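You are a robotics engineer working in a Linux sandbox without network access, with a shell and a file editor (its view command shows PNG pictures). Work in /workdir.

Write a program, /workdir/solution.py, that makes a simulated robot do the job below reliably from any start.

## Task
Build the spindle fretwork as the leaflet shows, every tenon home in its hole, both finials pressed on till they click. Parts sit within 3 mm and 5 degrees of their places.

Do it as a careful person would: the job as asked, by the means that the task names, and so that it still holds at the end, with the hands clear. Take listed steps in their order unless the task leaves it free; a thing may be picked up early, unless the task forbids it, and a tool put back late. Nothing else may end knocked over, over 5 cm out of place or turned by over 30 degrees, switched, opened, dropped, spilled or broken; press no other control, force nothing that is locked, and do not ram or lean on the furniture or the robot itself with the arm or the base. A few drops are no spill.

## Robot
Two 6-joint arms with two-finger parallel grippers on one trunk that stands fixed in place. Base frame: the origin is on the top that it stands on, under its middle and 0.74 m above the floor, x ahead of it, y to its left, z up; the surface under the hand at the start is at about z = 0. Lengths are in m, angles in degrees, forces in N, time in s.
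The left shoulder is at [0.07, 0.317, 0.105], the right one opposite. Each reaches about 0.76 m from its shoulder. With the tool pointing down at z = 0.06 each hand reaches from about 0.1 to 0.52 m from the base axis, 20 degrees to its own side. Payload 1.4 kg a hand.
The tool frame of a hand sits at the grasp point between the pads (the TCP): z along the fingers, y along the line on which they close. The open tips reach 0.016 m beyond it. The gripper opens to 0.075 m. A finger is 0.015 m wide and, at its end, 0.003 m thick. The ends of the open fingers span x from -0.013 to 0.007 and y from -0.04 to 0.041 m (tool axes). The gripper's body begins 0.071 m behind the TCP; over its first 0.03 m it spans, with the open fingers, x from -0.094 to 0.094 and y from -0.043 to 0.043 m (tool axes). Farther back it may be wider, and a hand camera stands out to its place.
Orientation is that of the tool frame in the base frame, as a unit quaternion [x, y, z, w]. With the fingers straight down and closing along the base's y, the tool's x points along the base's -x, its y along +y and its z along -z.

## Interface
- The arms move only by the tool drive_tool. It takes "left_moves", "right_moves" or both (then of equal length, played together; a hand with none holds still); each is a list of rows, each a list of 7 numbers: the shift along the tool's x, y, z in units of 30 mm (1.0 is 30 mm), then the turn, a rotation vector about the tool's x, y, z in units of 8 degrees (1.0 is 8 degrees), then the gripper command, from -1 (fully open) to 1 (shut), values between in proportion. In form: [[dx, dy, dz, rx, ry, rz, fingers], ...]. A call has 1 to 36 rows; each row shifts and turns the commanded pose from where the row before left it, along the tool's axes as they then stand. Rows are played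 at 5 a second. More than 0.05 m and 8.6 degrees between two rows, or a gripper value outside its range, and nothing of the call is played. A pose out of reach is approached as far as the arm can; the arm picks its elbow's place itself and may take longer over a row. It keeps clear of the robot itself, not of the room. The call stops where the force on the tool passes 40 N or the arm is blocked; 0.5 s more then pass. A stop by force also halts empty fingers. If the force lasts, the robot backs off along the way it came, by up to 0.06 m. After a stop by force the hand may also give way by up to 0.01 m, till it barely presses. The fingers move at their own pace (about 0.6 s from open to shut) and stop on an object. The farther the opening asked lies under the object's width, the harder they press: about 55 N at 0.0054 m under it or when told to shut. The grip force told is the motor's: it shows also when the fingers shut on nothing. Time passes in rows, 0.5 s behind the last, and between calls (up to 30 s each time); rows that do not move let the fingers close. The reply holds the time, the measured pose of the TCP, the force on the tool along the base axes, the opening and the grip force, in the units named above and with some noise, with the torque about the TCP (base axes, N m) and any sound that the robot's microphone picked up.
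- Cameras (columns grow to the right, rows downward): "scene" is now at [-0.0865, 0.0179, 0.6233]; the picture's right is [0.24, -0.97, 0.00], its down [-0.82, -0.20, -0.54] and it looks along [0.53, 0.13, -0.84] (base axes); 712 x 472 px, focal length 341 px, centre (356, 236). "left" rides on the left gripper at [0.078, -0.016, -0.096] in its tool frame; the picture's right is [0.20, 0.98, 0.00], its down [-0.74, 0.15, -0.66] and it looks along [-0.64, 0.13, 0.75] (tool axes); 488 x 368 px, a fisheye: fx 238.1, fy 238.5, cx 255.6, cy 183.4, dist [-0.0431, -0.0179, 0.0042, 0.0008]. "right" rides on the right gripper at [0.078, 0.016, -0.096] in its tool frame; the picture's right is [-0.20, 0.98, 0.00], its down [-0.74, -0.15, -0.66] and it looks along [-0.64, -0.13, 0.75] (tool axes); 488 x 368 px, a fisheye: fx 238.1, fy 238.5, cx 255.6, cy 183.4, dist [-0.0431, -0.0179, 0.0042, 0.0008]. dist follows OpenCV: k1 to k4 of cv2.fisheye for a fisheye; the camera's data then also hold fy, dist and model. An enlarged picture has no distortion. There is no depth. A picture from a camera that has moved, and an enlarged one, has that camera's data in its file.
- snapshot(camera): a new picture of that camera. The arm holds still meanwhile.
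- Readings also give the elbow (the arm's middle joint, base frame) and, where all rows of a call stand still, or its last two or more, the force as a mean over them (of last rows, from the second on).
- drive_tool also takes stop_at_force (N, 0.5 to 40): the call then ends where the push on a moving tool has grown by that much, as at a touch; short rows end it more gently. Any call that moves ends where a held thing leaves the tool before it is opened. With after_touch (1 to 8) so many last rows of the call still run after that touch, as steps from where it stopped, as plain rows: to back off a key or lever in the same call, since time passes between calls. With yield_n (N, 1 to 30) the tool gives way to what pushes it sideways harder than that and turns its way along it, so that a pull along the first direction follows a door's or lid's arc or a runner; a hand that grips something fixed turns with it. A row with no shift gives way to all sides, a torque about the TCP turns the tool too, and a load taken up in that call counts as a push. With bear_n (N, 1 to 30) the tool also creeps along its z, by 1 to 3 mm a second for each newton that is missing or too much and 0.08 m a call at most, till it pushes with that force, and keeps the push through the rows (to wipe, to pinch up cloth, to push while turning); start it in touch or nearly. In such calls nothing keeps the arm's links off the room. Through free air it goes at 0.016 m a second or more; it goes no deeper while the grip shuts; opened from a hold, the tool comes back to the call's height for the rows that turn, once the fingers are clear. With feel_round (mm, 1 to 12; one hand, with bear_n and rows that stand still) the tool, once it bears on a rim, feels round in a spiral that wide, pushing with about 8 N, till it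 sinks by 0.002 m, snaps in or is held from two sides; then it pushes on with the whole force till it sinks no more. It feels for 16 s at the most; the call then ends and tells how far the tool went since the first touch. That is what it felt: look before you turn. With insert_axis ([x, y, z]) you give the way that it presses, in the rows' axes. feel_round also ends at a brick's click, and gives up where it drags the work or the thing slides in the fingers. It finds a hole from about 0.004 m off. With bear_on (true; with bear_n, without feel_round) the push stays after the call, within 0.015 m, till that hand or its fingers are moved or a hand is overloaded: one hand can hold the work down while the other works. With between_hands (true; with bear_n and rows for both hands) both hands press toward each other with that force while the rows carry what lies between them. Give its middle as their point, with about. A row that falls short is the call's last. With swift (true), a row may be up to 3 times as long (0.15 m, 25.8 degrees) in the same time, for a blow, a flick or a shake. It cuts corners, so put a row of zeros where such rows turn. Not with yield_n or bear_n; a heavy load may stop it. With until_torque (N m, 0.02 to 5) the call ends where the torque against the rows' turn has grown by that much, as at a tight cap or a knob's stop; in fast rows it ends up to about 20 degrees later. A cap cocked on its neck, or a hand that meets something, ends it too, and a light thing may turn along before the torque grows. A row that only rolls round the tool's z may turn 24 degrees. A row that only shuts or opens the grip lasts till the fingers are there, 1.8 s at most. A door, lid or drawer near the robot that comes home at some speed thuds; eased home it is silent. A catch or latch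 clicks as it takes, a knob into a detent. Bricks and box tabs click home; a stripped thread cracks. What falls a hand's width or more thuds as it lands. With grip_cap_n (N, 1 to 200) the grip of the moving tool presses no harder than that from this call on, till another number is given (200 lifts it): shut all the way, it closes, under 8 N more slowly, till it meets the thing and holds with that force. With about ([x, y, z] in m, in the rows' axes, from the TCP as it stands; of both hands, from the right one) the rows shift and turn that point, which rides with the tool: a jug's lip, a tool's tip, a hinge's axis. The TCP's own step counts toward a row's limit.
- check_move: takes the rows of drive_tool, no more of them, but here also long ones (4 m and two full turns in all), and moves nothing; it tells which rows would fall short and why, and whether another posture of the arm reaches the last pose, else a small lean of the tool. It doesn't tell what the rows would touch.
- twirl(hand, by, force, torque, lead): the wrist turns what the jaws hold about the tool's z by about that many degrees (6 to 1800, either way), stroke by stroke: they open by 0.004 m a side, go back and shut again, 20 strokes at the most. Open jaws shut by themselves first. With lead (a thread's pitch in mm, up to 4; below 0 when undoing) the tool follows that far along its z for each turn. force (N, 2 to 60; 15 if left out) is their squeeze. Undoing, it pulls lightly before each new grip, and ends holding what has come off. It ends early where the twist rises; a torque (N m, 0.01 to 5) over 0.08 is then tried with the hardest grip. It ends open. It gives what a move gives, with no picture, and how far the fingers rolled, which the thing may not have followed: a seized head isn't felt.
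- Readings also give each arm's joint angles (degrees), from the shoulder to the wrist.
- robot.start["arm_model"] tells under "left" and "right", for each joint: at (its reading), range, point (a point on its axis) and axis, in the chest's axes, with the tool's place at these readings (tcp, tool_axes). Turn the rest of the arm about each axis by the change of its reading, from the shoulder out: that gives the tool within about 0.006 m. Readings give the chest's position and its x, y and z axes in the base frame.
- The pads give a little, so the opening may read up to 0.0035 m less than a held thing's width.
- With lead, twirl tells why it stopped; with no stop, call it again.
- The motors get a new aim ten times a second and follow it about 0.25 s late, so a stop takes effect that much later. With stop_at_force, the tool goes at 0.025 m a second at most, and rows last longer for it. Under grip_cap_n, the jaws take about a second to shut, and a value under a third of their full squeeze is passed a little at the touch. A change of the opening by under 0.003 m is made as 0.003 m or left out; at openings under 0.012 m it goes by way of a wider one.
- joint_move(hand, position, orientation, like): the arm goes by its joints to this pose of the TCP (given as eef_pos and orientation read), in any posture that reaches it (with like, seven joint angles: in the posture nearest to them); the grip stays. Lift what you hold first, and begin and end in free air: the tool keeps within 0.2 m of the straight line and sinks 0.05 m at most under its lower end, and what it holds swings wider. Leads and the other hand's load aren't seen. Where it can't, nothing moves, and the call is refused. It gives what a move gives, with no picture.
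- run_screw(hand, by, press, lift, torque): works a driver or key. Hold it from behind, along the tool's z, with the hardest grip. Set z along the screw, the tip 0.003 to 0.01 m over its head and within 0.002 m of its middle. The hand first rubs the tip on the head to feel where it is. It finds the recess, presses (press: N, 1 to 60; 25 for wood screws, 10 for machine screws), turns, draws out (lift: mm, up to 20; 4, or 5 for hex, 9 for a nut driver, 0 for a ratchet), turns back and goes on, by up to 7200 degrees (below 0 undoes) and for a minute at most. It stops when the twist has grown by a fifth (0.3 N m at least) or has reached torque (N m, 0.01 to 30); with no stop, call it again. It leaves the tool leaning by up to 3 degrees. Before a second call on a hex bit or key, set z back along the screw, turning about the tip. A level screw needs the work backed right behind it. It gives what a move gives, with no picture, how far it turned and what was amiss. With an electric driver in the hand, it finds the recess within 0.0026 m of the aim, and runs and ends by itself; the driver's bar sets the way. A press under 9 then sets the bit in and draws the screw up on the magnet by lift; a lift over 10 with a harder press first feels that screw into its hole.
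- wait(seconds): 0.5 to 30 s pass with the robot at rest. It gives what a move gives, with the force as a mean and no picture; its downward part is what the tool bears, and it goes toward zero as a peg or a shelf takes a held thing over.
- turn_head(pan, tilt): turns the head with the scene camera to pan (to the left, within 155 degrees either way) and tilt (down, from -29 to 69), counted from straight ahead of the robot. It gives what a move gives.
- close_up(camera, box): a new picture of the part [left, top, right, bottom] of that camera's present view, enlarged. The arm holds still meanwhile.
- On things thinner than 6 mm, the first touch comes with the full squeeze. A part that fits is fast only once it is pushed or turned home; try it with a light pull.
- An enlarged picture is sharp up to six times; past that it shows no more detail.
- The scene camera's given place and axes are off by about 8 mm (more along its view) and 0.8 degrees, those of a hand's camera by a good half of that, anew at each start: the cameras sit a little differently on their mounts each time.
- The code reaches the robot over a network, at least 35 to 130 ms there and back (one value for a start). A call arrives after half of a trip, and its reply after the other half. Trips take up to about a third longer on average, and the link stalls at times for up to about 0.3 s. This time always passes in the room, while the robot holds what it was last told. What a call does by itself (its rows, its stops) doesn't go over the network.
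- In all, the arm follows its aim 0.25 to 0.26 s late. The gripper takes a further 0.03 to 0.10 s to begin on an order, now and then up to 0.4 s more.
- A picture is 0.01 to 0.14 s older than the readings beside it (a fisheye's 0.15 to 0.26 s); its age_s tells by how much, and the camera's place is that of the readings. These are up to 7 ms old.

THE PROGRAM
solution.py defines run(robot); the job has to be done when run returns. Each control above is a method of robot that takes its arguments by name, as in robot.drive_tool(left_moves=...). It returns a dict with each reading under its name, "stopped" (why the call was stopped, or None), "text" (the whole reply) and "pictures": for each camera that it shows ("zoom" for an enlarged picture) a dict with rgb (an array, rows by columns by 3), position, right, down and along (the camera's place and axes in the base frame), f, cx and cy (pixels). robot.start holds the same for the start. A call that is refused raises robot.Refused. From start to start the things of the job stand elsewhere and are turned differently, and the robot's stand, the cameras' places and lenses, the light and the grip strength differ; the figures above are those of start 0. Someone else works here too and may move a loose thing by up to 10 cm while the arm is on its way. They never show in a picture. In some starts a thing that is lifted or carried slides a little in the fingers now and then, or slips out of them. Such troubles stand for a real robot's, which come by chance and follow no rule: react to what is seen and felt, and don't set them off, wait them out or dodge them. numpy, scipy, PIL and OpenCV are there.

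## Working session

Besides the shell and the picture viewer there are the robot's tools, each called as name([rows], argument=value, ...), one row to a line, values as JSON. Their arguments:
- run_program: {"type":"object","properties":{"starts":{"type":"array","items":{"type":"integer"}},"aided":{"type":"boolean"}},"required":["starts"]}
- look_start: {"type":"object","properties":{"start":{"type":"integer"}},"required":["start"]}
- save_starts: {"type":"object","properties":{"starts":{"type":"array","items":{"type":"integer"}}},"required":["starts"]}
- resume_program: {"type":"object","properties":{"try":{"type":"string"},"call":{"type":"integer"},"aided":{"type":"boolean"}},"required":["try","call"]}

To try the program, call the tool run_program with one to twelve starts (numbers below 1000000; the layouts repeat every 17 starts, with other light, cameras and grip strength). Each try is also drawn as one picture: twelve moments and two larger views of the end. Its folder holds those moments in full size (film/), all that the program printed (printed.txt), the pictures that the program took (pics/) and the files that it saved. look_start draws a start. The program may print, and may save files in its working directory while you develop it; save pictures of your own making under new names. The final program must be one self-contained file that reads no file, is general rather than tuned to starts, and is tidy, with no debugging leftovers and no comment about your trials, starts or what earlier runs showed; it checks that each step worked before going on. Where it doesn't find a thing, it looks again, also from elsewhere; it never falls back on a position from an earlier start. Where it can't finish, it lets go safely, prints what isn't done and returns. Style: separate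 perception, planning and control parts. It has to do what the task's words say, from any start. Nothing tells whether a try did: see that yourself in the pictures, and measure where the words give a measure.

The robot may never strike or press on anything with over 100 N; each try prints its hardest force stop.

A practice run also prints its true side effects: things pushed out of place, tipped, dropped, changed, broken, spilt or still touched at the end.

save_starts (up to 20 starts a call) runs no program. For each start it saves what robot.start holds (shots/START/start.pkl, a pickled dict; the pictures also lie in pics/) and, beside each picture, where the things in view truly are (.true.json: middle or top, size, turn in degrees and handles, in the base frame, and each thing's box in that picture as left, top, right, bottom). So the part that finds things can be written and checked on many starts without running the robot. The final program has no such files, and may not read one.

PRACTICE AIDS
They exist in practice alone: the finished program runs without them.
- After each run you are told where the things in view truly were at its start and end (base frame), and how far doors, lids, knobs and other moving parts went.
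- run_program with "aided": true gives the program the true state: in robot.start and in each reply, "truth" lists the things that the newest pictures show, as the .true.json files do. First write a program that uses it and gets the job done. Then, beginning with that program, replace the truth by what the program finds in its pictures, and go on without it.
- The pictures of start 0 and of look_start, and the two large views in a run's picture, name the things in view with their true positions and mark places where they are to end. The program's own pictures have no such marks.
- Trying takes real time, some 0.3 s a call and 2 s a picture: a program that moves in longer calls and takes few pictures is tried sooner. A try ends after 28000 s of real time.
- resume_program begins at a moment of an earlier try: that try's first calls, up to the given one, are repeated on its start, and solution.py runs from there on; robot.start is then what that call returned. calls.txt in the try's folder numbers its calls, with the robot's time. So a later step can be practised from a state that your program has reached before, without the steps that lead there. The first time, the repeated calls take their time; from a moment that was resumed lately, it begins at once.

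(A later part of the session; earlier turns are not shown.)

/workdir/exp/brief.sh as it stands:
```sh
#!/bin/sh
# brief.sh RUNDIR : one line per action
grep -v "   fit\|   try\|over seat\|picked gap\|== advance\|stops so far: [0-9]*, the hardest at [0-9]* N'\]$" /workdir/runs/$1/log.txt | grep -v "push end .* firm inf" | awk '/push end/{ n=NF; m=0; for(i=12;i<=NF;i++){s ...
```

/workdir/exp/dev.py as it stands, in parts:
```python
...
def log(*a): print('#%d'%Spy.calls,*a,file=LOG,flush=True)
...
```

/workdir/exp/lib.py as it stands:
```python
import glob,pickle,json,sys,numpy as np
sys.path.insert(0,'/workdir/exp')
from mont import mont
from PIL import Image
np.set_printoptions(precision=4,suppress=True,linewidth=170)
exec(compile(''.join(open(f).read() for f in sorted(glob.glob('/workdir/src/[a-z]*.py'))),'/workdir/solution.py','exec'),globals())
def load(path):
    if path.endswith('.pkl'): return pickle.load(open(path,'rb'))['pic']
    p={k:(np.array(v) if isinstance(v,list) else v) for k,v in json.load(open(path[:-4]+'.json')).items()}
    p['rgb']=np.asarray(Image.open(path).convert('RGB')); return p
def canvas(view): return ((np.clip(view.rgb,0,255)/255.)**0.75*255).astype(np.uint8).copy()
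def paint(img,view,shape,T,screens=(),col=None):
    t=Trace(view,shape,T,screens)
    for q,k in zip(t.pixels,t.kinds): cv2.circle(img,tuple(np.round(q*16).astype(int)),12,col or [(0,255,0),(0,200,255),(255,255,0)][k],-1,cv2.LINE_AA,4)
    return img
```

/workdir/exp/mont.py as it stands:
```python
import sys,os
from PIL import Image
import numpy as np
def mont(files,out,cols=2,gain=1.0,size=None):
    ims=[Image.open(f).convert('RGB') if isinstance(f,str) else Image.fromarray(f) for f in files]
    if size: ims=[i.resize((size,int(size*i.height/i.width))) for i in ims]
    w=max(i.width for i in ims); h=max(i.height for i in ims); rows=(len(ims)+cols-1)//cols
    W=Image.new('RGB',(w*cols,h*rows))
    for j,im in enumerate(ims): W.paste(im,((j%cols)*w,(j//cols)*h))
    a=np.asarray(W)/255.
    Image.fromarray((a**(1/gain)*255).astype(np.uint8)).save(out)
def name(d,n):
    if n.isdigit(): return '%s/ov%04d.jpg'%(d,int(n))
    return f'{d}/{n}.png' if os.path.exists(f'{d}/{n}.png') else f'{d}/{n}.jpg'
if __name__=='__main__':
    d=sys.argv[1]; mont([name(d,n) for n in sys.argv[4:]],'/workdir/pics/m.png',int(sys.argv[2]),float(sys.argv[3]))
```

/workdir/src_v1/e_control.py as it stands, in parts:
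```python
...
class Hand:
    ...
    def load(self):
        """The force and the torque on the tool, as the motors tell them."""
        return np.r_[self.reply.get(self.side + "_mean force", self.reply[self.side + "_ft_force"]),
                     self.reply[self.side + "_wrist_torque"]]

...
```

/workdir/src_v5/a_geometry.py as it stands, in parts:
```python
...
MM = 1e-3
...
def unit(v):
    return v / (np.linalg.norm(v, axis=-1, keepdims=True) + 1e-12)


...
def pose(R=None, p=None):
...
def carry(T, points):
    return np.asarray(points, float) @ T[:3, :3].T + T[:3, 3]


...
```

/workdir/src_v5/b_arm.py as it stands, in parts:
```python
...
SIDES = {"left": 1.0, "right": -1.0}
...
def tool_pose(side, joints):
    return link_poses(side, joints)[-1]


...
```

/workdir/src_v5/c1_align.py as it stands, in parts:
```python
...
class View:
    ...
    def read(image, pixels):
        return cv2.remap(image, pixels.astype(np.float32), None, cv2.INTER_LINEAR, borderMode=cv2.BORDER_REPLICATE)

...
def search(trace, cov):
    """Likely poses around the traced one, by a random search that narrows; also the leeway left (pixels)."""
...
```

```bash
cd /workdir; sh exp/brief.sh 028_start38 170 | awk '/pick.*finial/{f=1} f' | grep -v "judge scene\|RESULT" | head -60
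```

```text
#524 pick left finial tilt90 w41 merit -4.8 at [224.2 313.9  12. ]
#535 put left finial tilt90 w41 merit -1.0 at [225.5 313.4  24.8] -> [190.  170.5  12. ]
#536 !! ['stopped in row 5 (left hand): the held thing left the tool; the commanded pose is now the measured one']
#536 TROUBLE in travel_to the left arm was stopped: stopped in row 5 (left hand): the held thing left the tool; the commanded pose is now the measured one
#536 == get_ready
#542 search {}
#542 == review
#543 open [('finial', 1), ('finial', 7)]
#543 search {'finial': 1}
#547 move_aside finial 
#547 pick left finial tilt90 w24 merit -3.5 at [471.2   8.9  12. ]
#557 put left finial tilt90 w24 merit -0.9 at [470.6   8.6  21.1] -> [130.  110.5  12. ]
#571   push 0.0 -> 2.2 steps 5 max 10
#573 pick left finial tilt80 w24 merit -3.5 at [130.5  90.9  11.8]
#581 put left finial tilt80 w24 merit -2.0 at [129.5  91.9  22.6] -> [310.6  43.6 172. ]
#600   push 3.5 -> 1.9 steps 3 max 2
#603   judge left finial True h [1.2] tip  home False  TRUE [305.  43. 194.] tilt 0
#603 press left finial tilt17 w24 merit -4.0 at [310.1  43.8 193.8]
#605   judge left finial True h [2.5] tip  home False  TRUE [305.  43. 194.] tilt 0
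#620 !! ['heard: snap']
#621   push 0.0 -> 4.4 steps 9 max 20
#624   judge left finial True h [1.3] tip  home True clicked TRUE [305.  43. 193.] tilt 0
#624 move_aside finial 
#626 learn right
#638 cal right off [-0.9  0.6  0.5  0.8 -1.7 -2.6] [0.4 0.4 0.9 0.7 0.2 0.3] mount [-0.7 -0.1 -2.7  0.5  0.1  0.1] [0.5 0.6 0.6]
#638 pick right finial tilt90 w41 merit -2.3 at [165.4 323.5  12. ]
#641 TROUBLE in pick the way to the finial is not free
#641 == get_ready
#647 search {}
#647 == review
#648 open [('finial', 7)]
#648 search {}
#648 move_aside finial 
#648 pick left finial tilt90 w41 merit -5.4 at [165.3 323.5  12.1]
#657 put left finial tilt90 w41 merit -0.9 at [166.4 323.8  23.9] -> [109.5  90.   12. ]
#658 !! ['stopped in row 10 (left hand): the held thing left the tool; the commanded pose is now the measured one']
#658 TROUBLE in travel_to the left arm was stopped: stopped in row 10 (left hand): the held thing left the tool; the commanded pose is now the measured one
#658 == get_ready
#663 search {}
#663 == review
#664 open [('finial', 7)]
#664 search {'finial': 1}
#708 TROUBLE in advance no finial is to be found
#708 == get_ready
#711 search {}
#711 == review
#712 open [('finial', 7)]
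#712 search {'finial': 1}
#754 TROUBLE in advance no finial is to be found
#754 == get_ready
#757 search {}
#757 == review
#758 open [('finial', 7)]
#758 search {'finial': 1}
#800 TROUBLE in advance no finial is to be found
```

```bash
cd /workdir; sh exp/brief.sh 028_start37 170 | grep -B12 -A28 "held thing left" | grep -v "judge scene" | head -60; grep -l "held thing left" runs/02[5-8]*/log.txt; grep -h "^#[0-9]* put .*w41" runs/02[5-8]*/log.txt
```

```text
#0 == get_ready
#4 search {'bottom rail': 0, 'top rail': 0, 'rack': 0}
#19 learn left
#27 cal left off [ 0.1  0.2  0.2  2.5 -0.1 -0.5] [0.4 0.4 0.9 0.7 0.3 0.3] mount [-0.4  1.6 -0.4  0.3  0.5  0.1] [0.5 0.6 0.6]
#32 == review
#34 open [('post', 1), ('post', 7), ('spindle', 3)]
#39 search {}
#39 RESULT bott 3, post 2, low  3, spin 2, high 3, spin 3, low  2, post 2, ball 3, ball 3, ball 4, top  3, fini 3, fini 4, rack 2
#39 pick left post tilt16 w28 merit -1.8 at [257.  526.5  96.5]
#49 !! ['stopped in row 5 (left hand): the held thing left the tool; the commanded pose is now the measured one']
#49 TROUBLE in pick the left arm was stopped: stopped in row 5 (left hand): the held thing left the tool; the commanded pose is now the measured one
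#49 == get_ready
#59 search {}
#59 == review
#60 open [('post', 1), ('post', 7), ('spindle', 3)]
#60 search {}
#60 RESULT bott 3, post 3, low  3, spin 2, high 3, spin 3, low  2, post 25, ball 3, ball 3, ball 4, top  3, fini 3, fini 4, rack 2
#60 put left post tilt16 w28 merit -0.8 at [203.4 455.2 245.8] -> [251.3 116.5  24. ]
#86   push 0.0 -> 0.9 steps 7 max 5
#89   judge left post True h [-0.3] tip [-0.2  0.1] home True  TRUE [214. 120.  95.] tilt 0
#89 pick left post tilt16 w28 merit -2.2 at [191.2 522.3  96.4]
#97 put left post tilt16 w28 merit -0.9 at [191.3 522.1 126.8] -> [268.3 414.4  24. ]
#115   push 0.0 -> 1.6 steps 6 max 7
#118   judge left post True h [0.3] tip [-0.7 -0.3] home True  TRUE [265. 416.  95.] tilt 0
#118 pick left spindle tilt16 w14 merit -2.1 at [323.4 528.9  87.8]
#127 put left spindle tilt16 w14 merit -1.0 at [324.5 529.8 119.5] -> [234.2 216.9  24. ]
#155   push 0.0 -> 0.9 steps 6 max 5
#158   judge left spindle True h [-0.] tip [-0.4 -1.8] home True  TRUE [231. 219.  86.] tilt 0
#158 pick left spindle tilt16 w14 merit -1.9 at [283.4 -20.6  87.9]
#166 put left spindle tilt16 w14 merit -1.1 at [283.5 -19.3 121.8] -> [249.5 316.2  24. ]
#187   push 0.0 -> 1.3 steps 6 max 7
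#190   judge left spindle True h [-0.1] tip [ 0.7 -2. ] home True  TRUE [248. 318.  86.] tilt 0
#190 pick left low dowel tilt16 w10 merit -1.8 at [125.5 519.6  87.9]
#199 put left low dowel tilt16 w10 merit -0.9 at [127.9 520.4 117.9] -> [224.6 167.7  24. ]
#240   push 0.0 -> -2.0 steps 15 max 18
#243   judge left low dowel True h [-0.] tip [1.6 1.9] home True  TRUE [221. 171.  86.] tilt 1
#243 pick left low dowel tilt16 w10 merit -1.8 at [217.3 -21.9  88. ]
#252 put left low dowel tilt16 w10 merit -0.8 at [217.6 -22.7 122.2] -> [257.4 365.3  24. ]
#283   push 0.0 -> 1.9 steps 15 max 23
runs/025_start3/log.txt
runs/028_start37/log.txt
runs/028_start38/log.txt
#737 put left finial tilt90 w41 merit -1.7 at [158.1 211.3  25.1] -> [130.  140.5  12. ]
#589 put left finial tilt90 w41 merit -1.0 at [218.6 311.4  22.9] -> [130.  140.5  12. ]
#574 put right finial tilt90 w41 merit -3.5 at [132.9 168.8  23.1] -> [ 174.5 -164.5   12. ]
#535 put left finial tilt90 w41 merit -1.0 at [225.5 313.4  24.8] -> [190.  170.5  12. ]
#657 put left finial tilt90 w41 merit -0.9 at [166.4 323.8  23.9] -> [109.5  90.   12. ]
#697 put left finial tilt90 w41 merit -1.4 at [ 247.5 -109.9   24.1] -> [115.5 -75.5  12. ]
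```

```bash
cd /workdir; sh exp/brief.sh 028_start42 190 | awk '/pick.*ball/{f=1} f' | grep -v "RESULT" | head -75
```

```text
#333 pick right ball tilt20 w29 merit -1.9 at [157.4 -21.7  13. ]
#342 put right ball tilt20 w29 merit -1.0 at [157.5 -21.2  23.9] -> [274.    0.3  67.2]
#368 TROUBLE in line_up the ball cannot be lined up with its place
#368 == get_ready
#378 search {}
#378 == review
#380   judge scene post True h [-0.2] tip [-0.1 -0.7] home True  TRUE [264. -46.  95.] tilt 0
#380   judge scene post True h [-0.] tip [ 0.6 -0.7] home True  TRUE [354. 240.  95.] tilt 0
#380   judge scene spindle True h [0.1] tip [ 0.9 -1.2] home True  TRUE [294.  50.  86.] tilt 0
#380   judge scene spindle True h [0.] tip [ 0.5 -1.5] home True  TRUE [324. 144.  86.] tilt 0
#380   judge scene low dowel True h [-0.1] tip [ 0.1 -0.6] home True  TRUE [279.   2.  86.] tilt 0
#380   judge scene low dowel True h [0.3] tip [ 0.9 -1.9] home True  TRUE [340. 193.  86.] tilt 0
#380   judge scene high dowel True h [-0.] tip [ 0.7 -0.3] home True  TRUE [309.  97.  86.] tilt 0
#380 open [('ball', 2), ('ball', 4), ('ball', 6)]
#380 search {}
#380 put right ball tilt20 w29 merit -0.9 at [ 179.9 -440.7  298.2] -> [274.6   1.3  66.9]
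#411   push 68.0 -> 64.0 steps 19 max 12
#414   judge right ball True h [63.7] tip  home False  TRUE [279.   1. 131.] tilt 1
#416 press left ball tilt37 w12 merit -3.1 at [273.6   0.9 131.2]
#420   judge left ball True h [63.4] tip  home False  TRUE [279.   1. 131.] tilt 1
#436   push 0.0 -> 37.4 steps 11 max 15
#439   judge left ball True h [-0.2] tip  home True  TRUE [280.   2.  67.] tilt 0
#439 pick left ball tilt25 w29 merit -2.2 at [525.9  93.   13. ]
#449 put left ball tilt25 w29 merit -1.5 at [525.7  92.9  23.9] -> [303.8  96.3 109. ]
#479   push 26.0 -> 23.8 steps 18 max 16
#482   judge left ball True h [22.9] tip  home False  TRUE [310.  96. 132.] tilt 1
#482 press left ball tilt11 w12 merit -0.3 at [304.4  95.7 132.2]
#485   judge left ball True h [23.] tip  home False  TRUE [310.  96. 132.] tilt 1
#509   push 0.0 -> 2.6 steps 18 max 23
#512   judge left ball True h [0.] tip  home True  TRUE [309.  97. 109.] tilt 2
#512 pick left ball tilt25 w29 merit -2.4 at [527.5  28.9  12.9]
#521 put left ball tilt25 w29 merit -1.7 at [528.7  28.1  25.7] -> [333.3 191.4  67.4]
#543   push 68.0 -> 66.1 steps 9 max 1
#546   judge left ball True h [-0.3] tip  home True  TRUE [340. 192.  67.] tilt 1
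#546 == review
#549   judge scene post True h [-0.2] tip [-0.2 -0.6] home True  TRUE [264. -46.  95.] tilt 0
#549   judge scene post True h [-0.] tip [ 0.5 -0.5] home True  TRUE [354. 240.  95.] tilt 0
#549   judge scene spindle True h [0.1] tip [ 0.7 -1. ] home True  TRUE [294.  50.  86.] tilt 0
#549   judge scene spindle True h [-0.1] tip [ 0.5 -1.5] home True  TRUE [324. 144.  86.] tilt 0
#549   judge scene low dowel True h [0.1] tip [ 0.4 -0.8] home True  TRUE [279.   2.  86.] tilt 0
#549   judge scene low dowel True h [0.3] tip [ 0.7 -2.6] home True  TRUE [340. 192.  86.] tilt 1
#549   judge scene high dowel True h [0.1] tip [-0.  -1.2] home True  TRUE [309.  97.  86.] tilt 0
#549   judge scene ball True h [0.5] tip  home True  TRUE [280.   2.  67.] tilt 0
#549   judge scene ball True h [-0.] tip  home True  TRUE [309.  97. 109.] tilt 2
#549   judge scene ball True h [0.1] tip  home True  TRUE [340. 192.  67.] tilt 1
#549 open [('top rail', 4), ('finial', 1), ('finial', 7)]
#549 pick right top rail tilt32 w40 merit -3.6 at [442.4 118.9   9. ]
#559 put right top rail tilt32 w40 merit -1.0 at [441.6 118.4  17.6] -> [303.9  96.6 154. ]
#623   push 0.0 -> 13.1 steps 48 max 18
#627 TROUBLE in advance there is no place to put the top rail
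#627 == get_ready
#632 search {}
#632 == review
#633   judge scene post True h [-0.2] tip [ 0.2 -0.5] home True  TRUE [264. -46.  95.] tilt 0
#633   judge scene post True h [-0.1] tip [ 0.4 -0.3] home True  TRUE [354. 240.  95.] tilt 0
#633   judge scene spindle True h [0.1] tip [ 0.1 -0.9] home True  TRUE [294.  49.  86.] tilt 0
#633   judge scene spindle True h [-0.] tip [ 0.2 -1. ] home True  TRUE [324. 145.  86.] tilt 0
#633   judge scene low dowel True h [0.] tip [ 0.1 -0.6] home True  TRUE [279.   1.  86.] tilt 0
#633   judge scene low dowel True h [0.2] tip [-4.6 -2.4] home False  TRUE [340. 190.  86.] tilt 2
#633   judge scene high dowel True h [0.] tip [ 0.1 -0.6] home True  TRUE [309.  97.  86.] tilt 0
#633   judge scene ball True h [0.5] tip  home True  TRUE [279.   2.  67.] tilt 0
#633   judge scene ball True h [0.6] tip  home True  TRUE [309.  97. 109.] tilt 2
#633   judge scene ball True h [0.3] tip  home True  TRUE [340. 191.  67.] tilt 2
#633 open [('low dowel', 6), ('top rail', 4), ('finial', 1)]
#633 search {}
#633 TROUBLE in advance there is no place to put the top rail
#633 == get_ready
#638 search {}
#638 == review
#639   judge scene post True h [-0.2] tip [ 0.2 -0.4] home True  TRUE [264. -46.  95.] tilt 0
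#639   judge scene post True h [-0.1] tip [ 0.4 -0.4] home True  TRUE [354. 240.  95.] tilt 0
#639   judge scene spindle True h [0.1] tip [ 0.1 -0.9] home True  TRUE [294.  49.  86.] tilt 0
#639   judge scene spindle True h [-0.1] tip [ 0.3 -1.1] home True  TRUE [324. 145.  86.] tilt 0
#639   judge scene low dowel True h [0.] tip [ 0.  -0.6] home True  TRUE [279.   1.  86.] tilt 0
#639   judge scene low dowel True h [0.2] tip [-4.7 -2.4] home False  TRUE [340. 190.  86.] tilt 2
```

```bash
cd /workdir; grep -B3 -A1 "held thing left" runs/025_start3/log.txt | cut -c1-170; echo; grep "^#\(559\|56.\|57.\|58.\|59.\|60.\|61.\|62.\) " runs/028_start42/log.txt | grep -v "fit . \(post\|spindle\|ball\|high\|bottom\)" | cut -c1-1100 | head -50
```

```text
#497 picked gap 26.7 off [-0.1  0.1  0.1] axis 0.3
#497 == advance ball 6 t=840
#497 put left ball tilt25 w29 merit -1.2 at [336.6 404.1  22.7] -> [261.7 378.1  67.2]
#498 !! ['stopped in row 8 (left hand): the held thing left the tool; the commanded pose is now the measured one']
#498 TROUBLE in travel_to the left arm was stopped: stopped in row 8 (left hand): the held thing left the tool; the commanded pose is now the measured one
#498 == get_ready

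#60   push end 15.0 firm inf most 7 -> 13.5 | 21.3:0N(-0,1;0) 20.7:-0N(0,-0;0) 19.4:-0N(-0,0;0) 16.6:0N(0,0;0) 15.1:0N(0,-0;0) 13.5:0N(-0,-0;0) 14.6:-0N(0,-0;0)
#559    fit r top rail q0.62 n143 s0 d0.3/0.3 
#559    fit r top rail+ q0.62 n143 s0 d0.4/0.3 
#559 picked gap 39.7 off [-0.2 -0.   0.2] axis 0.1
#559 == advance top rail 4 t=943
#559 put right top rail tilt32 w40 merit -1.0 at [441.6 118.4  17.6] -> [303.9  96.6 154. ]
#561    fit r top rail q0.82 n142 s0 d0.2/0.0 
#562    fit s top rail q0.93 n247 s2 d1.2/0.5 
#562    fit s low dowel q0.93 n69 s0 d0.1/0.1 
#562    fit s low dowel q0.83 n66 s0 d0.1/0.1 
#562   over seat [-152.7   -0.5   39.   147.3   -1.2   34.9] lean 0.8 doubt 0.4
#567    fit r top rail q0.80 n142 s0 d0.0/0.0 
#567    fit r top rail+ q0.80 n142 s0 d0.0/0.1 
#568    fit s top rail q0.94 n244 s1 d0.8/0.1 
#568    fit s low dowel q0.83 n65 s0 d0.1/0.1 
#568    fit s low dowel q0.95 n63 s0 d0.1/0.0 
#568   over seat [-149.2   -0.1   33.   150.8    0.1   33. ] lean 0.0 doubt 0.4
#574   push end 26.0 firm inf most 7 -> 22.9 | 32.0:-0N(-0,0;0) 30.3:-0N(-0,-0;0) 28.9:-0N(0,-0;0) 24.9:-0N(-0,0;0) 22.9:-0N(-0,0;0)
#623   push end 0.0 firm 4 most 22 -> 13.1 | 22.1:-1N(1,-0;0) 20.1:-0N(0,-0;0) 18.9:-0N(-0,-1;0) 17.6:-0N(-0,0;0) 15.6:-1N(1,-0;0) 13.7:0N(-0,1;0) 13.4:-1N(-0,1;0) 13.6:-0N(-1,1;0) 13.2:-3N(-0,1;0) 13.6:1N(1,1;0) 13.3:2N(-1,1;0) 12.9:-2N(1,1;0) 12.7:2N(2,1;0) 13.1:2N(1,1;0) 13.1:-0N(1,1;1) 12.8:2N(1,-0;0) 12.6:1N(-0,-0;0) 12.0:0N(-0,1;0) 11.4:3N(1,1;0) 11.4:3N(1,1;0) 10.6:2N(0,1;0) 10.0:3N(0,0;0) 8.8:0N(0,1;0) 6.6:4N(-0,0;0) 6.1:9N(0,-1;0) 5.4:12N(-1,-2;0) 6.6:10N(-1,-3;1) 6.8:13N(-3,-6;1) 7.7:15N(-3,-6;2) 6.9:18N(-5,-9;2) 8.2:16N(-4,-9;3) 9.0:17N(-6,-8;3) 8.6:18N(-5,-10;3) 8.8:18N(-5,-10;3) 8.4:18N(-5,-10;3) 8.5:15N(-5,-9;3) 8.4:16N(-5,-9;3) 8.4:16N(-5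,-9;3) 9.6:17N(-6,-9;3) 8.8:18N(-5,-10;3) 9.0:14N(-5,-10;3) 9.0:17N(-6,-9;3) 9.2:15N(-5,-10;3) 9.2:15N(-5,-10;3) 9.2:15N(-5,-10;3) 9.2:15N(-5,-10;3) 9.3:17N(-6,-10;3) 10.6:-2N(-4,-7;2)
#624    fit r top rail q0.86 n144 s5 d2.2/4.3 
#625    fit s top rail q0.95 n243 s1 d0.6/0.2 
#625    fit s low dowel q0.52 n49 s10 d0.6/0.3 NO
#625    fit s low dowel q0.85 n52 s68 d2.1/1.3 NO
#625    fit s low dowel q0.52 n49 s9 d0.6/0.3 NO
#625    fit s low dowel+ q0.50 n46 s9 d0.5/0.4 NO
#625    fit s low dowel q0.85 n52 s68 d2.1/1.3 NO
#625    fit s low dowel+ q0.87 n52 s6 d2.7/2.3 
#625   over seat [-156.8    1.6    1.8  142.9    1.3   15.7] lean 2.7 doubt 0.4
#627    fit r top rail q0.87 n144 s0 d0.1/0.0 
#627 TROUBLE in advance there is no place to put the top rail
#627 == get_ready
#629    fit s rack q0.80 n187 s0 d0.1/0.1 
#629    fit s rack+ q0.80 n187 s0 d0.2/0.1 
```

```bash
cd /workdir; grep "^#\(34[2-9]\|35.\|36.\) " runs/028_start42/log.txt | grep  "over seat\|fit . ball\|fit . low\|!!" | cut -c1-200 | head -40;  grep "cal " runs/028_start42/log.txt; python3 - <<'E'
import pickle,numpy as np
np.set_printoptions(precision=1,suppress=True,linewidth=200)
for r in pickle.load(open('runs/028_start42/rec.pkl','rb'))['joints']:
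    if 343<=r[0]<=367: print(r[0],np.degrees(r[3]),'goal-got',np.degrees(r[8]-r[3]) if r[8] is not None else None,r[4],r[7][0:2])
E
```

```text
#342    fit r ball q0.88 n179 s0 d0.3/0.4 
#344    fit r ball q0.83 n125 s1 d0.2/0.5 
#344    fit r low dowel q0.95 n121 s3 d1.8/0.5 
#344   over seat [ -5.7   0.6 106.4] lean 0.3 doubt 1.0
#347    fit r ball q0.83 n125 s0 d0.2/0.3 
#347    fit r low dowel q0.94 n127 s21 d3.7/0.5 
#347   over seat [ -0.2  -1.3 104.8] lean 0.3 doubt 0.9
#352    fit r ball q0.82 n123 s0 d0.2/0.2 
#352    fit r low dowel q0.96 n117 s20 d3.9/0.4 
#352   over seat [ -1.5   0.7 102.5] lean 0.4 doubt 0.8
#354    fit r ball q0.81 n125 s0 d0.0/0.0 
#354    fit r low dowel q0.50 n123 s17 d2.0/0.1 NO
#354    fit r low dowel q0.17 n123 s3 d1.1/0.1 NO
#354    fit r low dowel+ q0.95 n127 s32 d4.3/1.4 NO
#354   over seat [  2.2   0.5 104.1] lean 0.2 doubt 0.5
#359    fit r ball q0.81 n123 s0 d0.0/0.1 
#359    fit r low dowel q0.96 n118 s8 d1.8/0.3 
#359   over seat [ -4.    0.2 102.8] lean 0.2 doubt 0.9
#364    fit r ball q0.85 n127 s0 d0.0/0.0 
#364    fit r low dowel q0.89 n127 s16 d3.3/0.3 
#364   over seat [  4.8   0.5 103.7] lean 0.3 doubt 0.5
#32 cal left off [ 0.2  0.3 -0.8 -0.   0.7  1.1] [0.4 0.3 0.8 0.6 0.2 0.3] mount [-5.   4.6  0.5  0.2  0.1  0.2] [0.4 0.6 0.5]
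#286 cal right off [ 0.2  0.8 -0.   1.9 -0.3  0.6] [0.4 0.3 0.8 0.6 0.2 0.3] mount [-2.1  0.6  2.3  0.2 -0.1 -0.1] [0.5 0.6 0.6]
343 [54.1 14.3 72.2 71.1 -0.3  1.9] goal-got [ 0.1  0.2 -0.6  0.4 -0.1 -0.3] -0.7 ['follow', 'travel_to']
345 [54.3 15.5 70.9 71.1 -0.4  1.6] goal-got [ 0.2 -0.   0.3 -0.2  0.5  0.4] -1.5 ['glide', 'settle']
346 [54.7 15.6 70.9 71.   0.5  2.1] goal-got [-0.2 -0.2  0.3 -0.2 -0.4 -0.1] 0.1 ['glide', 'settle']
348 [54.9 15.4 71.6 70.5  0.1  2.1] goal-got [-0.  -0.  -0.1  0.1  0.1  0.2] 1.5 ['glide', 'settle']
349 [54.7 15.4 71.5 70.6  0.1  2. ] goal-got [ 0.1 -0.1 -0.   0.   0.1  0.2] -0.2 ['glide', 'settle']
350 [54.9 15.5 70.8 70.9  0.3  2.5] goal-got [-0.1 -0.2  0.7 -0.4 -0.1 -0.3] 0.3 ['glide', 'settle']
351 [54.8 15.3 71.8 70.5  0.3  2.6] goal-got [ 0.   0.  -0.3  0.1 -0.1 -0.3] 1.1 ['glide', 'settle']
353 [54.7 15.2 71.6 70.3  0.2  2.1] goal-got [-0.   0.2 -0.2  0.1 -0.   0. ] -0.7 ['glide', 'settle']
355 [54.3 14.6 72.3 70.  -0.3  1.6] goal-got [ 0.1  0.1 -0.   0.1  0.1  0.1] -0.2 ['glide', 'settle']
356 [54.5 14.4 72.7 69.8 -0.2  1.7] goal-got [-0.1  0.3 -0.4  0.3  0.1 -0. ] 0.0 ['glide', 'settle']
357 [54.5 15.  71.7 70.3 -0.1  1.5] goal-got [-0.  -0.3  0.5 -0.2 -0.   0.2] -0.9 ['glide', 'settle']
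358 [54.5 14.8 72.4 70.2 -0.1  1.6] goal-got [-0.1 -0.1 -0.1 -0.1 -0.   0.1] 1.1 ['glide', 'settle']
360 [54.5 15.6 70.9 70.6 -0.2  2. ] goal-got [ 0.1  0.1 -0.  -0.   0.1 -0.1] -0.2 ['glide', 'settle']
361 [54.6 15.6 71.1 70.4 -0.2  2. ] goal-got [-0.   0.2 -0.2  0.2  0.1 -0.1] 0.6 ['glide', 'settle']
362 [54.8 15.9 70.6 70.7  0.1  2. ] goal-got [-0.1 -0.2  0.3 -0.1 -0.2 -0.1] -0.8 ['glide', 'settle']
363 [54.7 15.9 70.6 70.7  0.1  2. ] goal-got [-0.1 -0.2  0.3 -0.1 -0.2 -0.1] 0.3 ['glide', 'settle']
365 [54.4 14.9 72.  70.6 -0.   1.8] goal-got [-0.1 -0.2  0.2 -0.4 -0.2 -0.1] 1.4 ['glide', 'settle']
366 [54.2 14.3 72.6 70.  -0.3  1.4] goal-got [ 0.2  0.4 -0.5  0.2  0.1  0.3] 1.5 ['glide', 'settle']
367 [54.2 14.5 72.3 70.  -0.4  1.4] goal-got [ 0.2  0.2 -0.2  0.2  0.2  0.3] -0.5 ['glide', 'settle']
```

```bash
cd /workdir; grep -h -B1 -B3 "^#[0-9]* put .*w41" runs/02[5-8]*/log.txt | grep -v "== adv" | cut -c1-150; echo; for d in runs/02[5-8]_start*; do [ -f $d/log.txt ] && python3 - $d <<'E'
import sys,re
L=open(sys.argv[1]+'/log.txt').read().split('\n')
k=[i for i,l in enumerate(L) if re.match(r'#\d+ pick \w+ top rail',l)]
if k:
    t=[re.search(r'tip \[(.*?)\]',l).group(1).split() for l in L[k[0]-14*3:k[0]] if 'judge scene' in l and 'tip [' in l][-7:]
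    p=[l for l in L[k[0]:] if 'push end 0.0' in l][0]; f=[float(x) for x in re.findall(r':(-?\d+)N',p)]
    print(sys.argv[1][5:],'x',' '.join(a for a,b in t),'| y',' '.join(b for a,b in t),'| steps',len(f),'max',max(f),p.split('->')[1].split()[0])
E
done
```

```text
#732    fit l finial q0.88 n170 s1 d0.5/0.3 
#737    fit l finial q0.88 n150 s2 d1.8/0.4 
#737 picked gap 40.2 off [ 0.1 -0.2 -1.6] axis 0.3
#737 put left finial tilt90 w41 merit -1.7 at [158.1 211.3  25.1] -> [130.  140.5  12. ]
--
#585    fit l finial q0.88 n174 s0 d0.3/0.2 
#589    fit l finial q0.77 n166 s1 d0.7/0.3 
#589 picked gap 40.3 off [-0.4 -0.2 -0.4] axis 0.2
#589 put left finial tilt90 w41 merit -1.0 at [218.6 311.4  22.9] -> [130.  140.5  12. ]
--
#574    fit r finial q0.70 n146 s2 d1.9/0.5 
#574    fit r finial+ q0.69 n146 s1 d1.9/0.5 
#574 picked gap 40.0 off [-0.1  0.1 -1.6] axis 0.4
#574 put right finial tilt90 w41 merit -3.5 at [132.9 168.8  23.1] -> [ 174.5 -164.5   12. ]
--
#530    fit l finial+ q0.80 n170 s0 d0.3/0.1 
#535    fit l finial q0.89 n148 s1 d0.8/0.4 
#535 picked gap 40.2 off [ 0.3 -0.2 -0.5] axis 0.3
#535 put left finial tilt90 w41 merit -1.0 at [225.5 313.4  24.8] -> [190.  170.5  12. ]
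--
#653    fit l finial q0.95 n166 s4 d0.3/0.6 
#657    fit l finial q0.93 n146 s2 d0.5/0.9 
#657 picked gap 40.2 off [0.4 0.2 0. ] axis 0.7
#657 put left finial tilt90 w41 merit -0.9 at [166.4 323.8  23.9] -> [109.5  90.   12. ]
--
#693    fit l finial q0.84 n168 s1 d0.4/0.3 
#697    fit l finial q0.84 n145 s1 d0.7/0.3 
#697 picked gap 40.1 off [ 0.3  0.3 -0.5] axis 0.2
#697 put left finial tilt90 w41 merit -1.4 at [ 247.5 -109.9   24.1] -> [115.5 -75.5  12. ]

025_start15 x -0. -0.2 0.2 -0. -0.2 1.3 0.1 | y -1.2 -1.5 -1.4 -1. -1.1 1. -0.9 | steps 8 max 8.0 2.4
025_start3 x 0.1 -0. -0. 0.1 0.2 -0.3 0.1 | y -0.2 -0.9 -0.4 -0.5 -0.4 -0.1 -0.4 | steps 12 max 7.0 2.0
025_start4 x 0.1 0.6 0.3 0.4 0. 0.3 -0.4 | y -0.6 -0.7 -0.7 -0.4 -0.1 -0.1 -0.5 | steps 8 max 7.0 1.9
025_start9 x -0.4 0.3 0.2 -0.3 -0.2 0.1 -0.5 | y -0.7 -0.7 -0.3 -0.2 -0.3 -0.4 -0.3 | steps 5 max 4.0 3.4
026_start17 x -0.1 0.2 -0. 0.1 0.2 -0.1 0.1 | y -0.5 -1. -1.1 -1.1 -1.4 1.1 -1. | steps 8 max 5.0 1.4
026_start18 x -0.5 0.1 -0.5 -0.2 0.1 -0.1 -0.2 | y -0.1 0.2 -0.7 -0.2 -0.2 -0.2 0. | steps 9 max 4.0 1.8
026_start19 x -0.3 0.1 0.1 -0.1 0.1 -0.2 0.6 | y -0.4 -0.7 -0.7 -0.6 -0.4 -1.3 -1.4 | steps 8 max 4.0 1.0
026_start22 x 0.1 0.2 -0.1 0.5 -0.1 0.1 0.2 | y -0.7 -1. -0.3 -0.4 -0.5 -0.6 -0.5 | steps 10 max 4.0 2.0
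026_start23 x -0.6 -0.2 -0.3 -0.3 -0.3 0.1 -0.5 | y -0.8 -0.9 -1. -1.3 -0.9 -0.8 -1. | steps 8 max 5.0 1.8
026_start24 x 0.1 0.4 -0.3 0.3 -0.8 -0.5 -0. | y -0.6 -0.5 -0.8 -0.2 -0.2 0. -0.1 | steps 7 max 3.0 2.1
026_start25 x 0.5 0.3 -0.2 0.8 0.1 0.8 -0.2 | y -0.8 -0.8 -1.2 -1.1 -0.6 -1.2 -0.7 | steps 11 max 3.0 2.0
026_start27 x -0.1 -0.3 -0.5 -0.2 1.3 0.1 -0.3 | y -0.5 -0.7 -0.6 -1.1 0.7 -0.5 -0.7 | steps 11 max 5.0 2.2
026_start28 x 0.1 0.1 -0.1 0.4 -0. 0.6 -0. | y -0.8 -0.6 -0.7 -0.6 -0.3 -0.5 -0.9 | steps 9 max 7.0 0.6
026_start31 x -0.8 -0.3 -0.5 -0.2 0.2 0.1 -1.2 | y -0.3 -0.9 -0.4 -0.7 -0.3 -0.8 -0.3 | steps 8 max 5.0 1.8
028_start32 x -0.2 0.4 0.4 0.1 0. 0.4 0.1 | y -0.7 -0.5 -0.8 -1.2 -0.7 -0.9 -0.8 | steps 7 max 7.0 1.7
028_start33 x -0.1 0.3 0.2 0.3 1.2 -0.2 -1.6 | y -0.2 -0.5 -0.4 -0.7 -0.4 -0.2 -1.7 | steps 9 max 6.0 2.0
028_start34 x -0.1 0. 0.3 0.3 0. 0.2 0.2 | y -0.8 -1. -1.1 -1. -1. 2.2 -1.1 | steps 8 max 5.0 1.7
028_start36 x -0.1 0.5 -0.2 0.3 -0. -0. -0.2 | y -0.7 -0.8 -0.5 -0.2 -0.1 0.2 -0.5 | steps 10 max 5.0 1.2
028_start37 x -0.1 0.3 0.6 0.9 -0.2 -0.1 0.4 | y -0.5 -0.9 -0.9 -1. 1.7 0.8 -0.8 | steps 21 max 4.0 2.6
028_start38 x 0.3 0.3 0.1 -0.2 0.9 -0. -0.1 | y -0.7 -0.7 -0. -0.2 0.7 -0.3 -0.5 | steps 9 max 6.0 2.3
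028_start39 x 0.1 0.1 -0.7 0.2 0.2 0.1 -0.1 | y -0.8 -0.9 -0.3 -0.2 0.1 -0.5 -0.7 | steps 7 max 4.0 1.2
028_start42 x -0.2 0.5 0.7 0.5 0.4 0.7 -0. | y -0.6 -0.5 -1. -1.5 -0.8 -2.6 -1.2 | steps 48 max 18.0 13.1
028_start43 x -0.4 0.7 0.6 0.5 0.1 0.1 0.4 | y -0.2 -0.7 -0.5 -1. 0.8 -0.2 -1.3 | steps 5 max 5.0 1.8
028_start44 x -0.6 0.2 -0.3 0.2 -0.8 0.2 -0.1 | y -0.7 -0.8 -1.1 -1.1 1.6 -0.7 -1. | steps 51 max 12.0 10.2
028_start46 x -0.2 -0.2 -0.2 -0.2 -0.6 0.2 -0.4 | y -1.2 -1. -1. -0.7 -1. -1.1 -1.2 | steps 10 max 3.0 2.0
028_start47 x -0.2 0.3 -0.6 -0.4 -0. 0.1 -0. | y -0.8 -0.8 -0.5 -1. -0.3 -0.4 -0.7 | steps 9 max 5.0 1.1Traceback (most recent call last):
  File "<stdin>", line 6, in <module>
IndexError: list index out of range
```

```bash
cd /workdir; awk '/put .* top rail/{f=1} /pick .* finial/{f=0} f' runs/028_start44/log.txt | grep -v "   fit\|   try" | cut -c1-900 | head -30; awk '/put .* top rail/{f=1} /pick .* finial/{f=0} f' runs/028_start37/log.txt | grep "push end 0\|over seat" | cut -c1-700
```

```text
#654 put left top rail tilt32 w40 merit -1.9 at [485.   86.2  18.7] -> [350.5  72.5 154. ]
#657   over seat [-149.5   -0.2   37.   150.5    1.3   39.4] lean 0.5 doubt 0.4
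#660   over seat [-150.6    1.4   32.7  149.4    0.4   33.8] lean 0.4 doubt 0.4
#666   over seat [-149.9   -0.6   34.7  150.1   -0.3   34.1] lean 0.1 doubt 0.3
#672   push end 26.0 firm inf most 7 -> 24.5 | 32.8:-0N(-0,1;0) 30.9:-0N(-0,-1;0) 27.5:-0N(-1,0;0) 26.7:-1N(1,-0;0) 24.5:-0N(0,-1;0)
#724   push end 0.0 firm 4 most 22 -> 10.2 | 23.3:-0N(2,1;0) 21.2:-0N(-1,-0;0) 18.4:-1N(-0,-0;0) 13.8:-3N(1,-1;0) 11.6:1N(1,-3;1) 11.6:1N(1,-1;1) 10.7:1N(-1,-1;0) 9.5:0N(-0,-0;0) 8.2:1N(-0,0;0) 7.9:7N(-1,0;0) 8.5:9N(-0,2;1) 8.8:9N(-0,3;1) 8.5:12N(-1,3;1) 9.4:9N(-2,3;1) 9.5:12N(-3,4;1) 10.5:8N(-3,6;2) 11.0:8N(-3,6;2) 11.1:10N(-3,7;2) 12.1:5N(-3,7;2) 12.9:4N(-4,7;2) 12.9:3N(-4,6;2) 12.6:0N(-3,7;2) 11.9:-1N(-1,3;1) 11.6:-1N(-0,1;0) 10.2:1N(0,1;0) 8.4:-1N(-0,-1;0) 10.2:8N(-1,-3;1) 9.2:-0N(-2,-2;1) 9.0:3N(-0,-1;0) 7.7:0N(-0,-0;0) 7.5:7N(-0,-0;0) 7.9:10N(-0,2;0) 8.6:8N(-1,2;1) 8.7:12N(-1,3;1) 9.2:12N(-2,5;1) 10.2:10N(-2,5;2) 10.2:12N(-2,5;2) 10.5:11N(-3,6;2) 11.6:7N(-3,7;2) 12.0:6N(-3,7;2) 13.5:4N(-3,7;2) 13.2:0N(-3,8;2) 12.7:-2N(-3,6;2) 12.7:1N(-2,2;1) 11.5:-1N(-1,2;0) 9.0:-1N(1,1;0) 8.7:6N(-0,-1;0) 8.7:6N(0,-1;0) 8.0:3N(-1,-1;1) 7.9:10N(-0,1;0) 9.2:-3N(-2,0;0)
#726   over seat [-149.9    2.1   16.7  149.8    0.2    1.7] lean 2.9 doubt 0.4
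#728 put left top rail tilt32 w40 merit -2.7 at [349.3  73.9 212.7] -> [485.1  86.1  -0. ]
#737   push end 8.0 firm inf most 7 -> 5.9 | 18.9:-1N(-0,1;0) 17.4:-2N(1,0;0) 13.1:-1N(-0,0;0) 9.3:-2N(1,-1;0) 6.6:-2N(-1,1;0) 5.9:-1N(1,0;0)
#743   push end 0.0 firm 4 most 6 -> 2.6 | 5.5:-1N(1,-0;0) 3.8:-2N(1,-0;0) 1.9:-0N(0,-0;0) 1.5:4N(0,0;0) 1.9:-1N(0,-1;0)
#745 == advance top rail 4 t=1316
#745 == review
#748   judge scene post True h [-0.1] tip [ 0.1 -0.8] home True  TRUE [333. -82.  95.] tilt 0
#748   judge scene post True h [0.1] tip [-0.1 -1. ] home True  TRUE [359. 216.  95.] tilt 0
#748   judge scene spindle True h [0.] tip [-0.  -1.2] home True  TRUE [342.  17.  86.] tilt 0
#748   judge scene spindle True h [-0.1] tip [ 0.3 -1.2] home True  TRUE [350. 117.  86.] tilt 0
#748   judge scene low dowel True h [0.] tip [5.8 5.1] home False  TRUE [335. -30.  86.] tilt 3
#748   judge scene low dowel True h [0.2] tip [ 0.3 -0.8] home True  TRUE [355. 167.  86.] tilt 0
#748   judge scene high dowel True h [0.1] tip [-0.  -0.9] home True  TRUE [346.  67.  86.] tilt 0
#748   judge scene ball True h [-0.2] tip  home True  TRUE [335. -31.  67.] tilt 3
#748   judge scene ball True h [0.] tip  home True  TRUE [346.  67. 109.] tilt 2
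#748   judge scene ball True h [0.3] tip  home True  TRUE [355. 167.  67.] tilt 0
#748 open [('low dowel', 2), ('top rail', 4), ('finial', 1)]
#748 == advance low dowel 2 t=1329
#748 press left low dowel tilt17 w10 merit -2.1 at [339.5 -24.1  85.8]
#752   judge left low dowel True h [0.] tip [5.6 4.5] home False  TRUE [335. -30.  86.] tilt 3
#763   push end 0.0 firm 5 most 29 -> -0.7 | -1.0:1N(-3,3;1) -1.5:7N(-3,2;1) -1.9:5N(-1,2;1) -1.9:7N(-1,1;1) -1.8:5N(-0,1;0) -1.4:4N(-1,1;0)
#766   judge left low dowel True h [0.1] tip [0.2 0.6] home True  TRUE [336. -33.  86.] tilt 1
#766 == advance top rail 4 t=1370
#766 == review
#512   over seat [-152.4   -1.    36.5  147.6    1.    33.5] lean 0.6 doubt 0.3
#516   over seat [-150.     0.2   33.7  150.    -0.4   33.7] lean 0.0 doubt 0.3
#545   push end 0.0 firm 4 most 22 -> 2.6 | 24.0:-3N(0,0;0) 20.8:0N(1,0;0) 17.2:-0N(0,-0;0) 16.7:-3N(-0,1;0) 14.1:-1N(-0,1;0) 13.9:-1N(0,-1;0) 14.4:-4N(-0,0;0) 14.2:-1N(-1,0;0) 11.8:-3N(-0,-0;0) 10.9:-1N(-0,-0;0) 9.1:-1N(1,-0;0) 5.5:-1N(-0,-0;0) 1.8:-0N(1,0;0) 0.9:2N(1,1;0) 1.8:2N(-1,1;0) 1.7:-0N(-0,1;0) 1.6:-3N(-0,1;0) 1.4:-3N(-1,1;0) 0.9:2N(1,1;0) 1.7:4N(1,-0;0) 4.5:-2N(3,1;1)
#547   over seat [-148.8    0.2    0.2  151.2   -0.3    1.8] lean 0.3 doubt 0.3
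```

```bash
cd /workdir; grep -l "^#[0-9]* put .*w41" runs/02[5-8]*/log.txt; python3 - <<'E'
import sys; sys.path.insert(0,'/workdir/exp')
from lib import *
import re
np.set_printoptions(precision=1,suppress=True,linewidth=200)
for f in sorted(glob.glob('runs/02[5-8]*/log.txt')):
    for m in re.finditer(r'#(\d+) put (\w+) .*w41',open(f).read()):
        c=int(m.group(1)); R=pickle.load(open(f[:-7]+'rec.pkl','rb'))
        fit=[x for x in R['fits'] if x['call']==c and x['kind']=='finial'][0]
        sg=SIDES[m.group(2)]
        right=unit(np.array([.20*sg,.98,0])); along=unit(np.array([-.64,.13*sg,.75])); cam=pose(np.c_[right,np.cross(along,right),along],[.078,-.016*sg,-.096])
        j=[x for x in R['joints'] if x[0]==c+1][0]; j0=[x for x in R['joints'] if x[0]<c][-1]
        T0,T1=tool_pose(j0[1],j0[3]),tool_pose(j[1],j[3])
        print(f,c,carry(cam@fit['T'],[0,0,.0205])/MM,'rows',j[5],'tool z',T0[:3,2],T1[:3,2],'y',T0[:3,1],T1[:3,1],T1[:3,3]/MM)
E
python3 exp/mont.py runs/028_start38 2 1.0 535 657
```

```text
runs/025_start3/log.txt
runs/025_start4/log.txt
runs/028_start33/log.txt
runs/028_start38/log.txt
runs/028_start47/log.txt
runs/025_start3/log.txt 737 [-0.4 -0.7 -1.1] rows 34 tool z [ 0.1  0.1 -1. ] [ 0. -0. -1.] y [ 0.9 -0.4  0. ] [ 0.  1. -0.] [117.8 100.8  41.2]Traceback (most recent call last):
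  File "<stdin>", line 11, in <module>
IndexError: list index out of range
```

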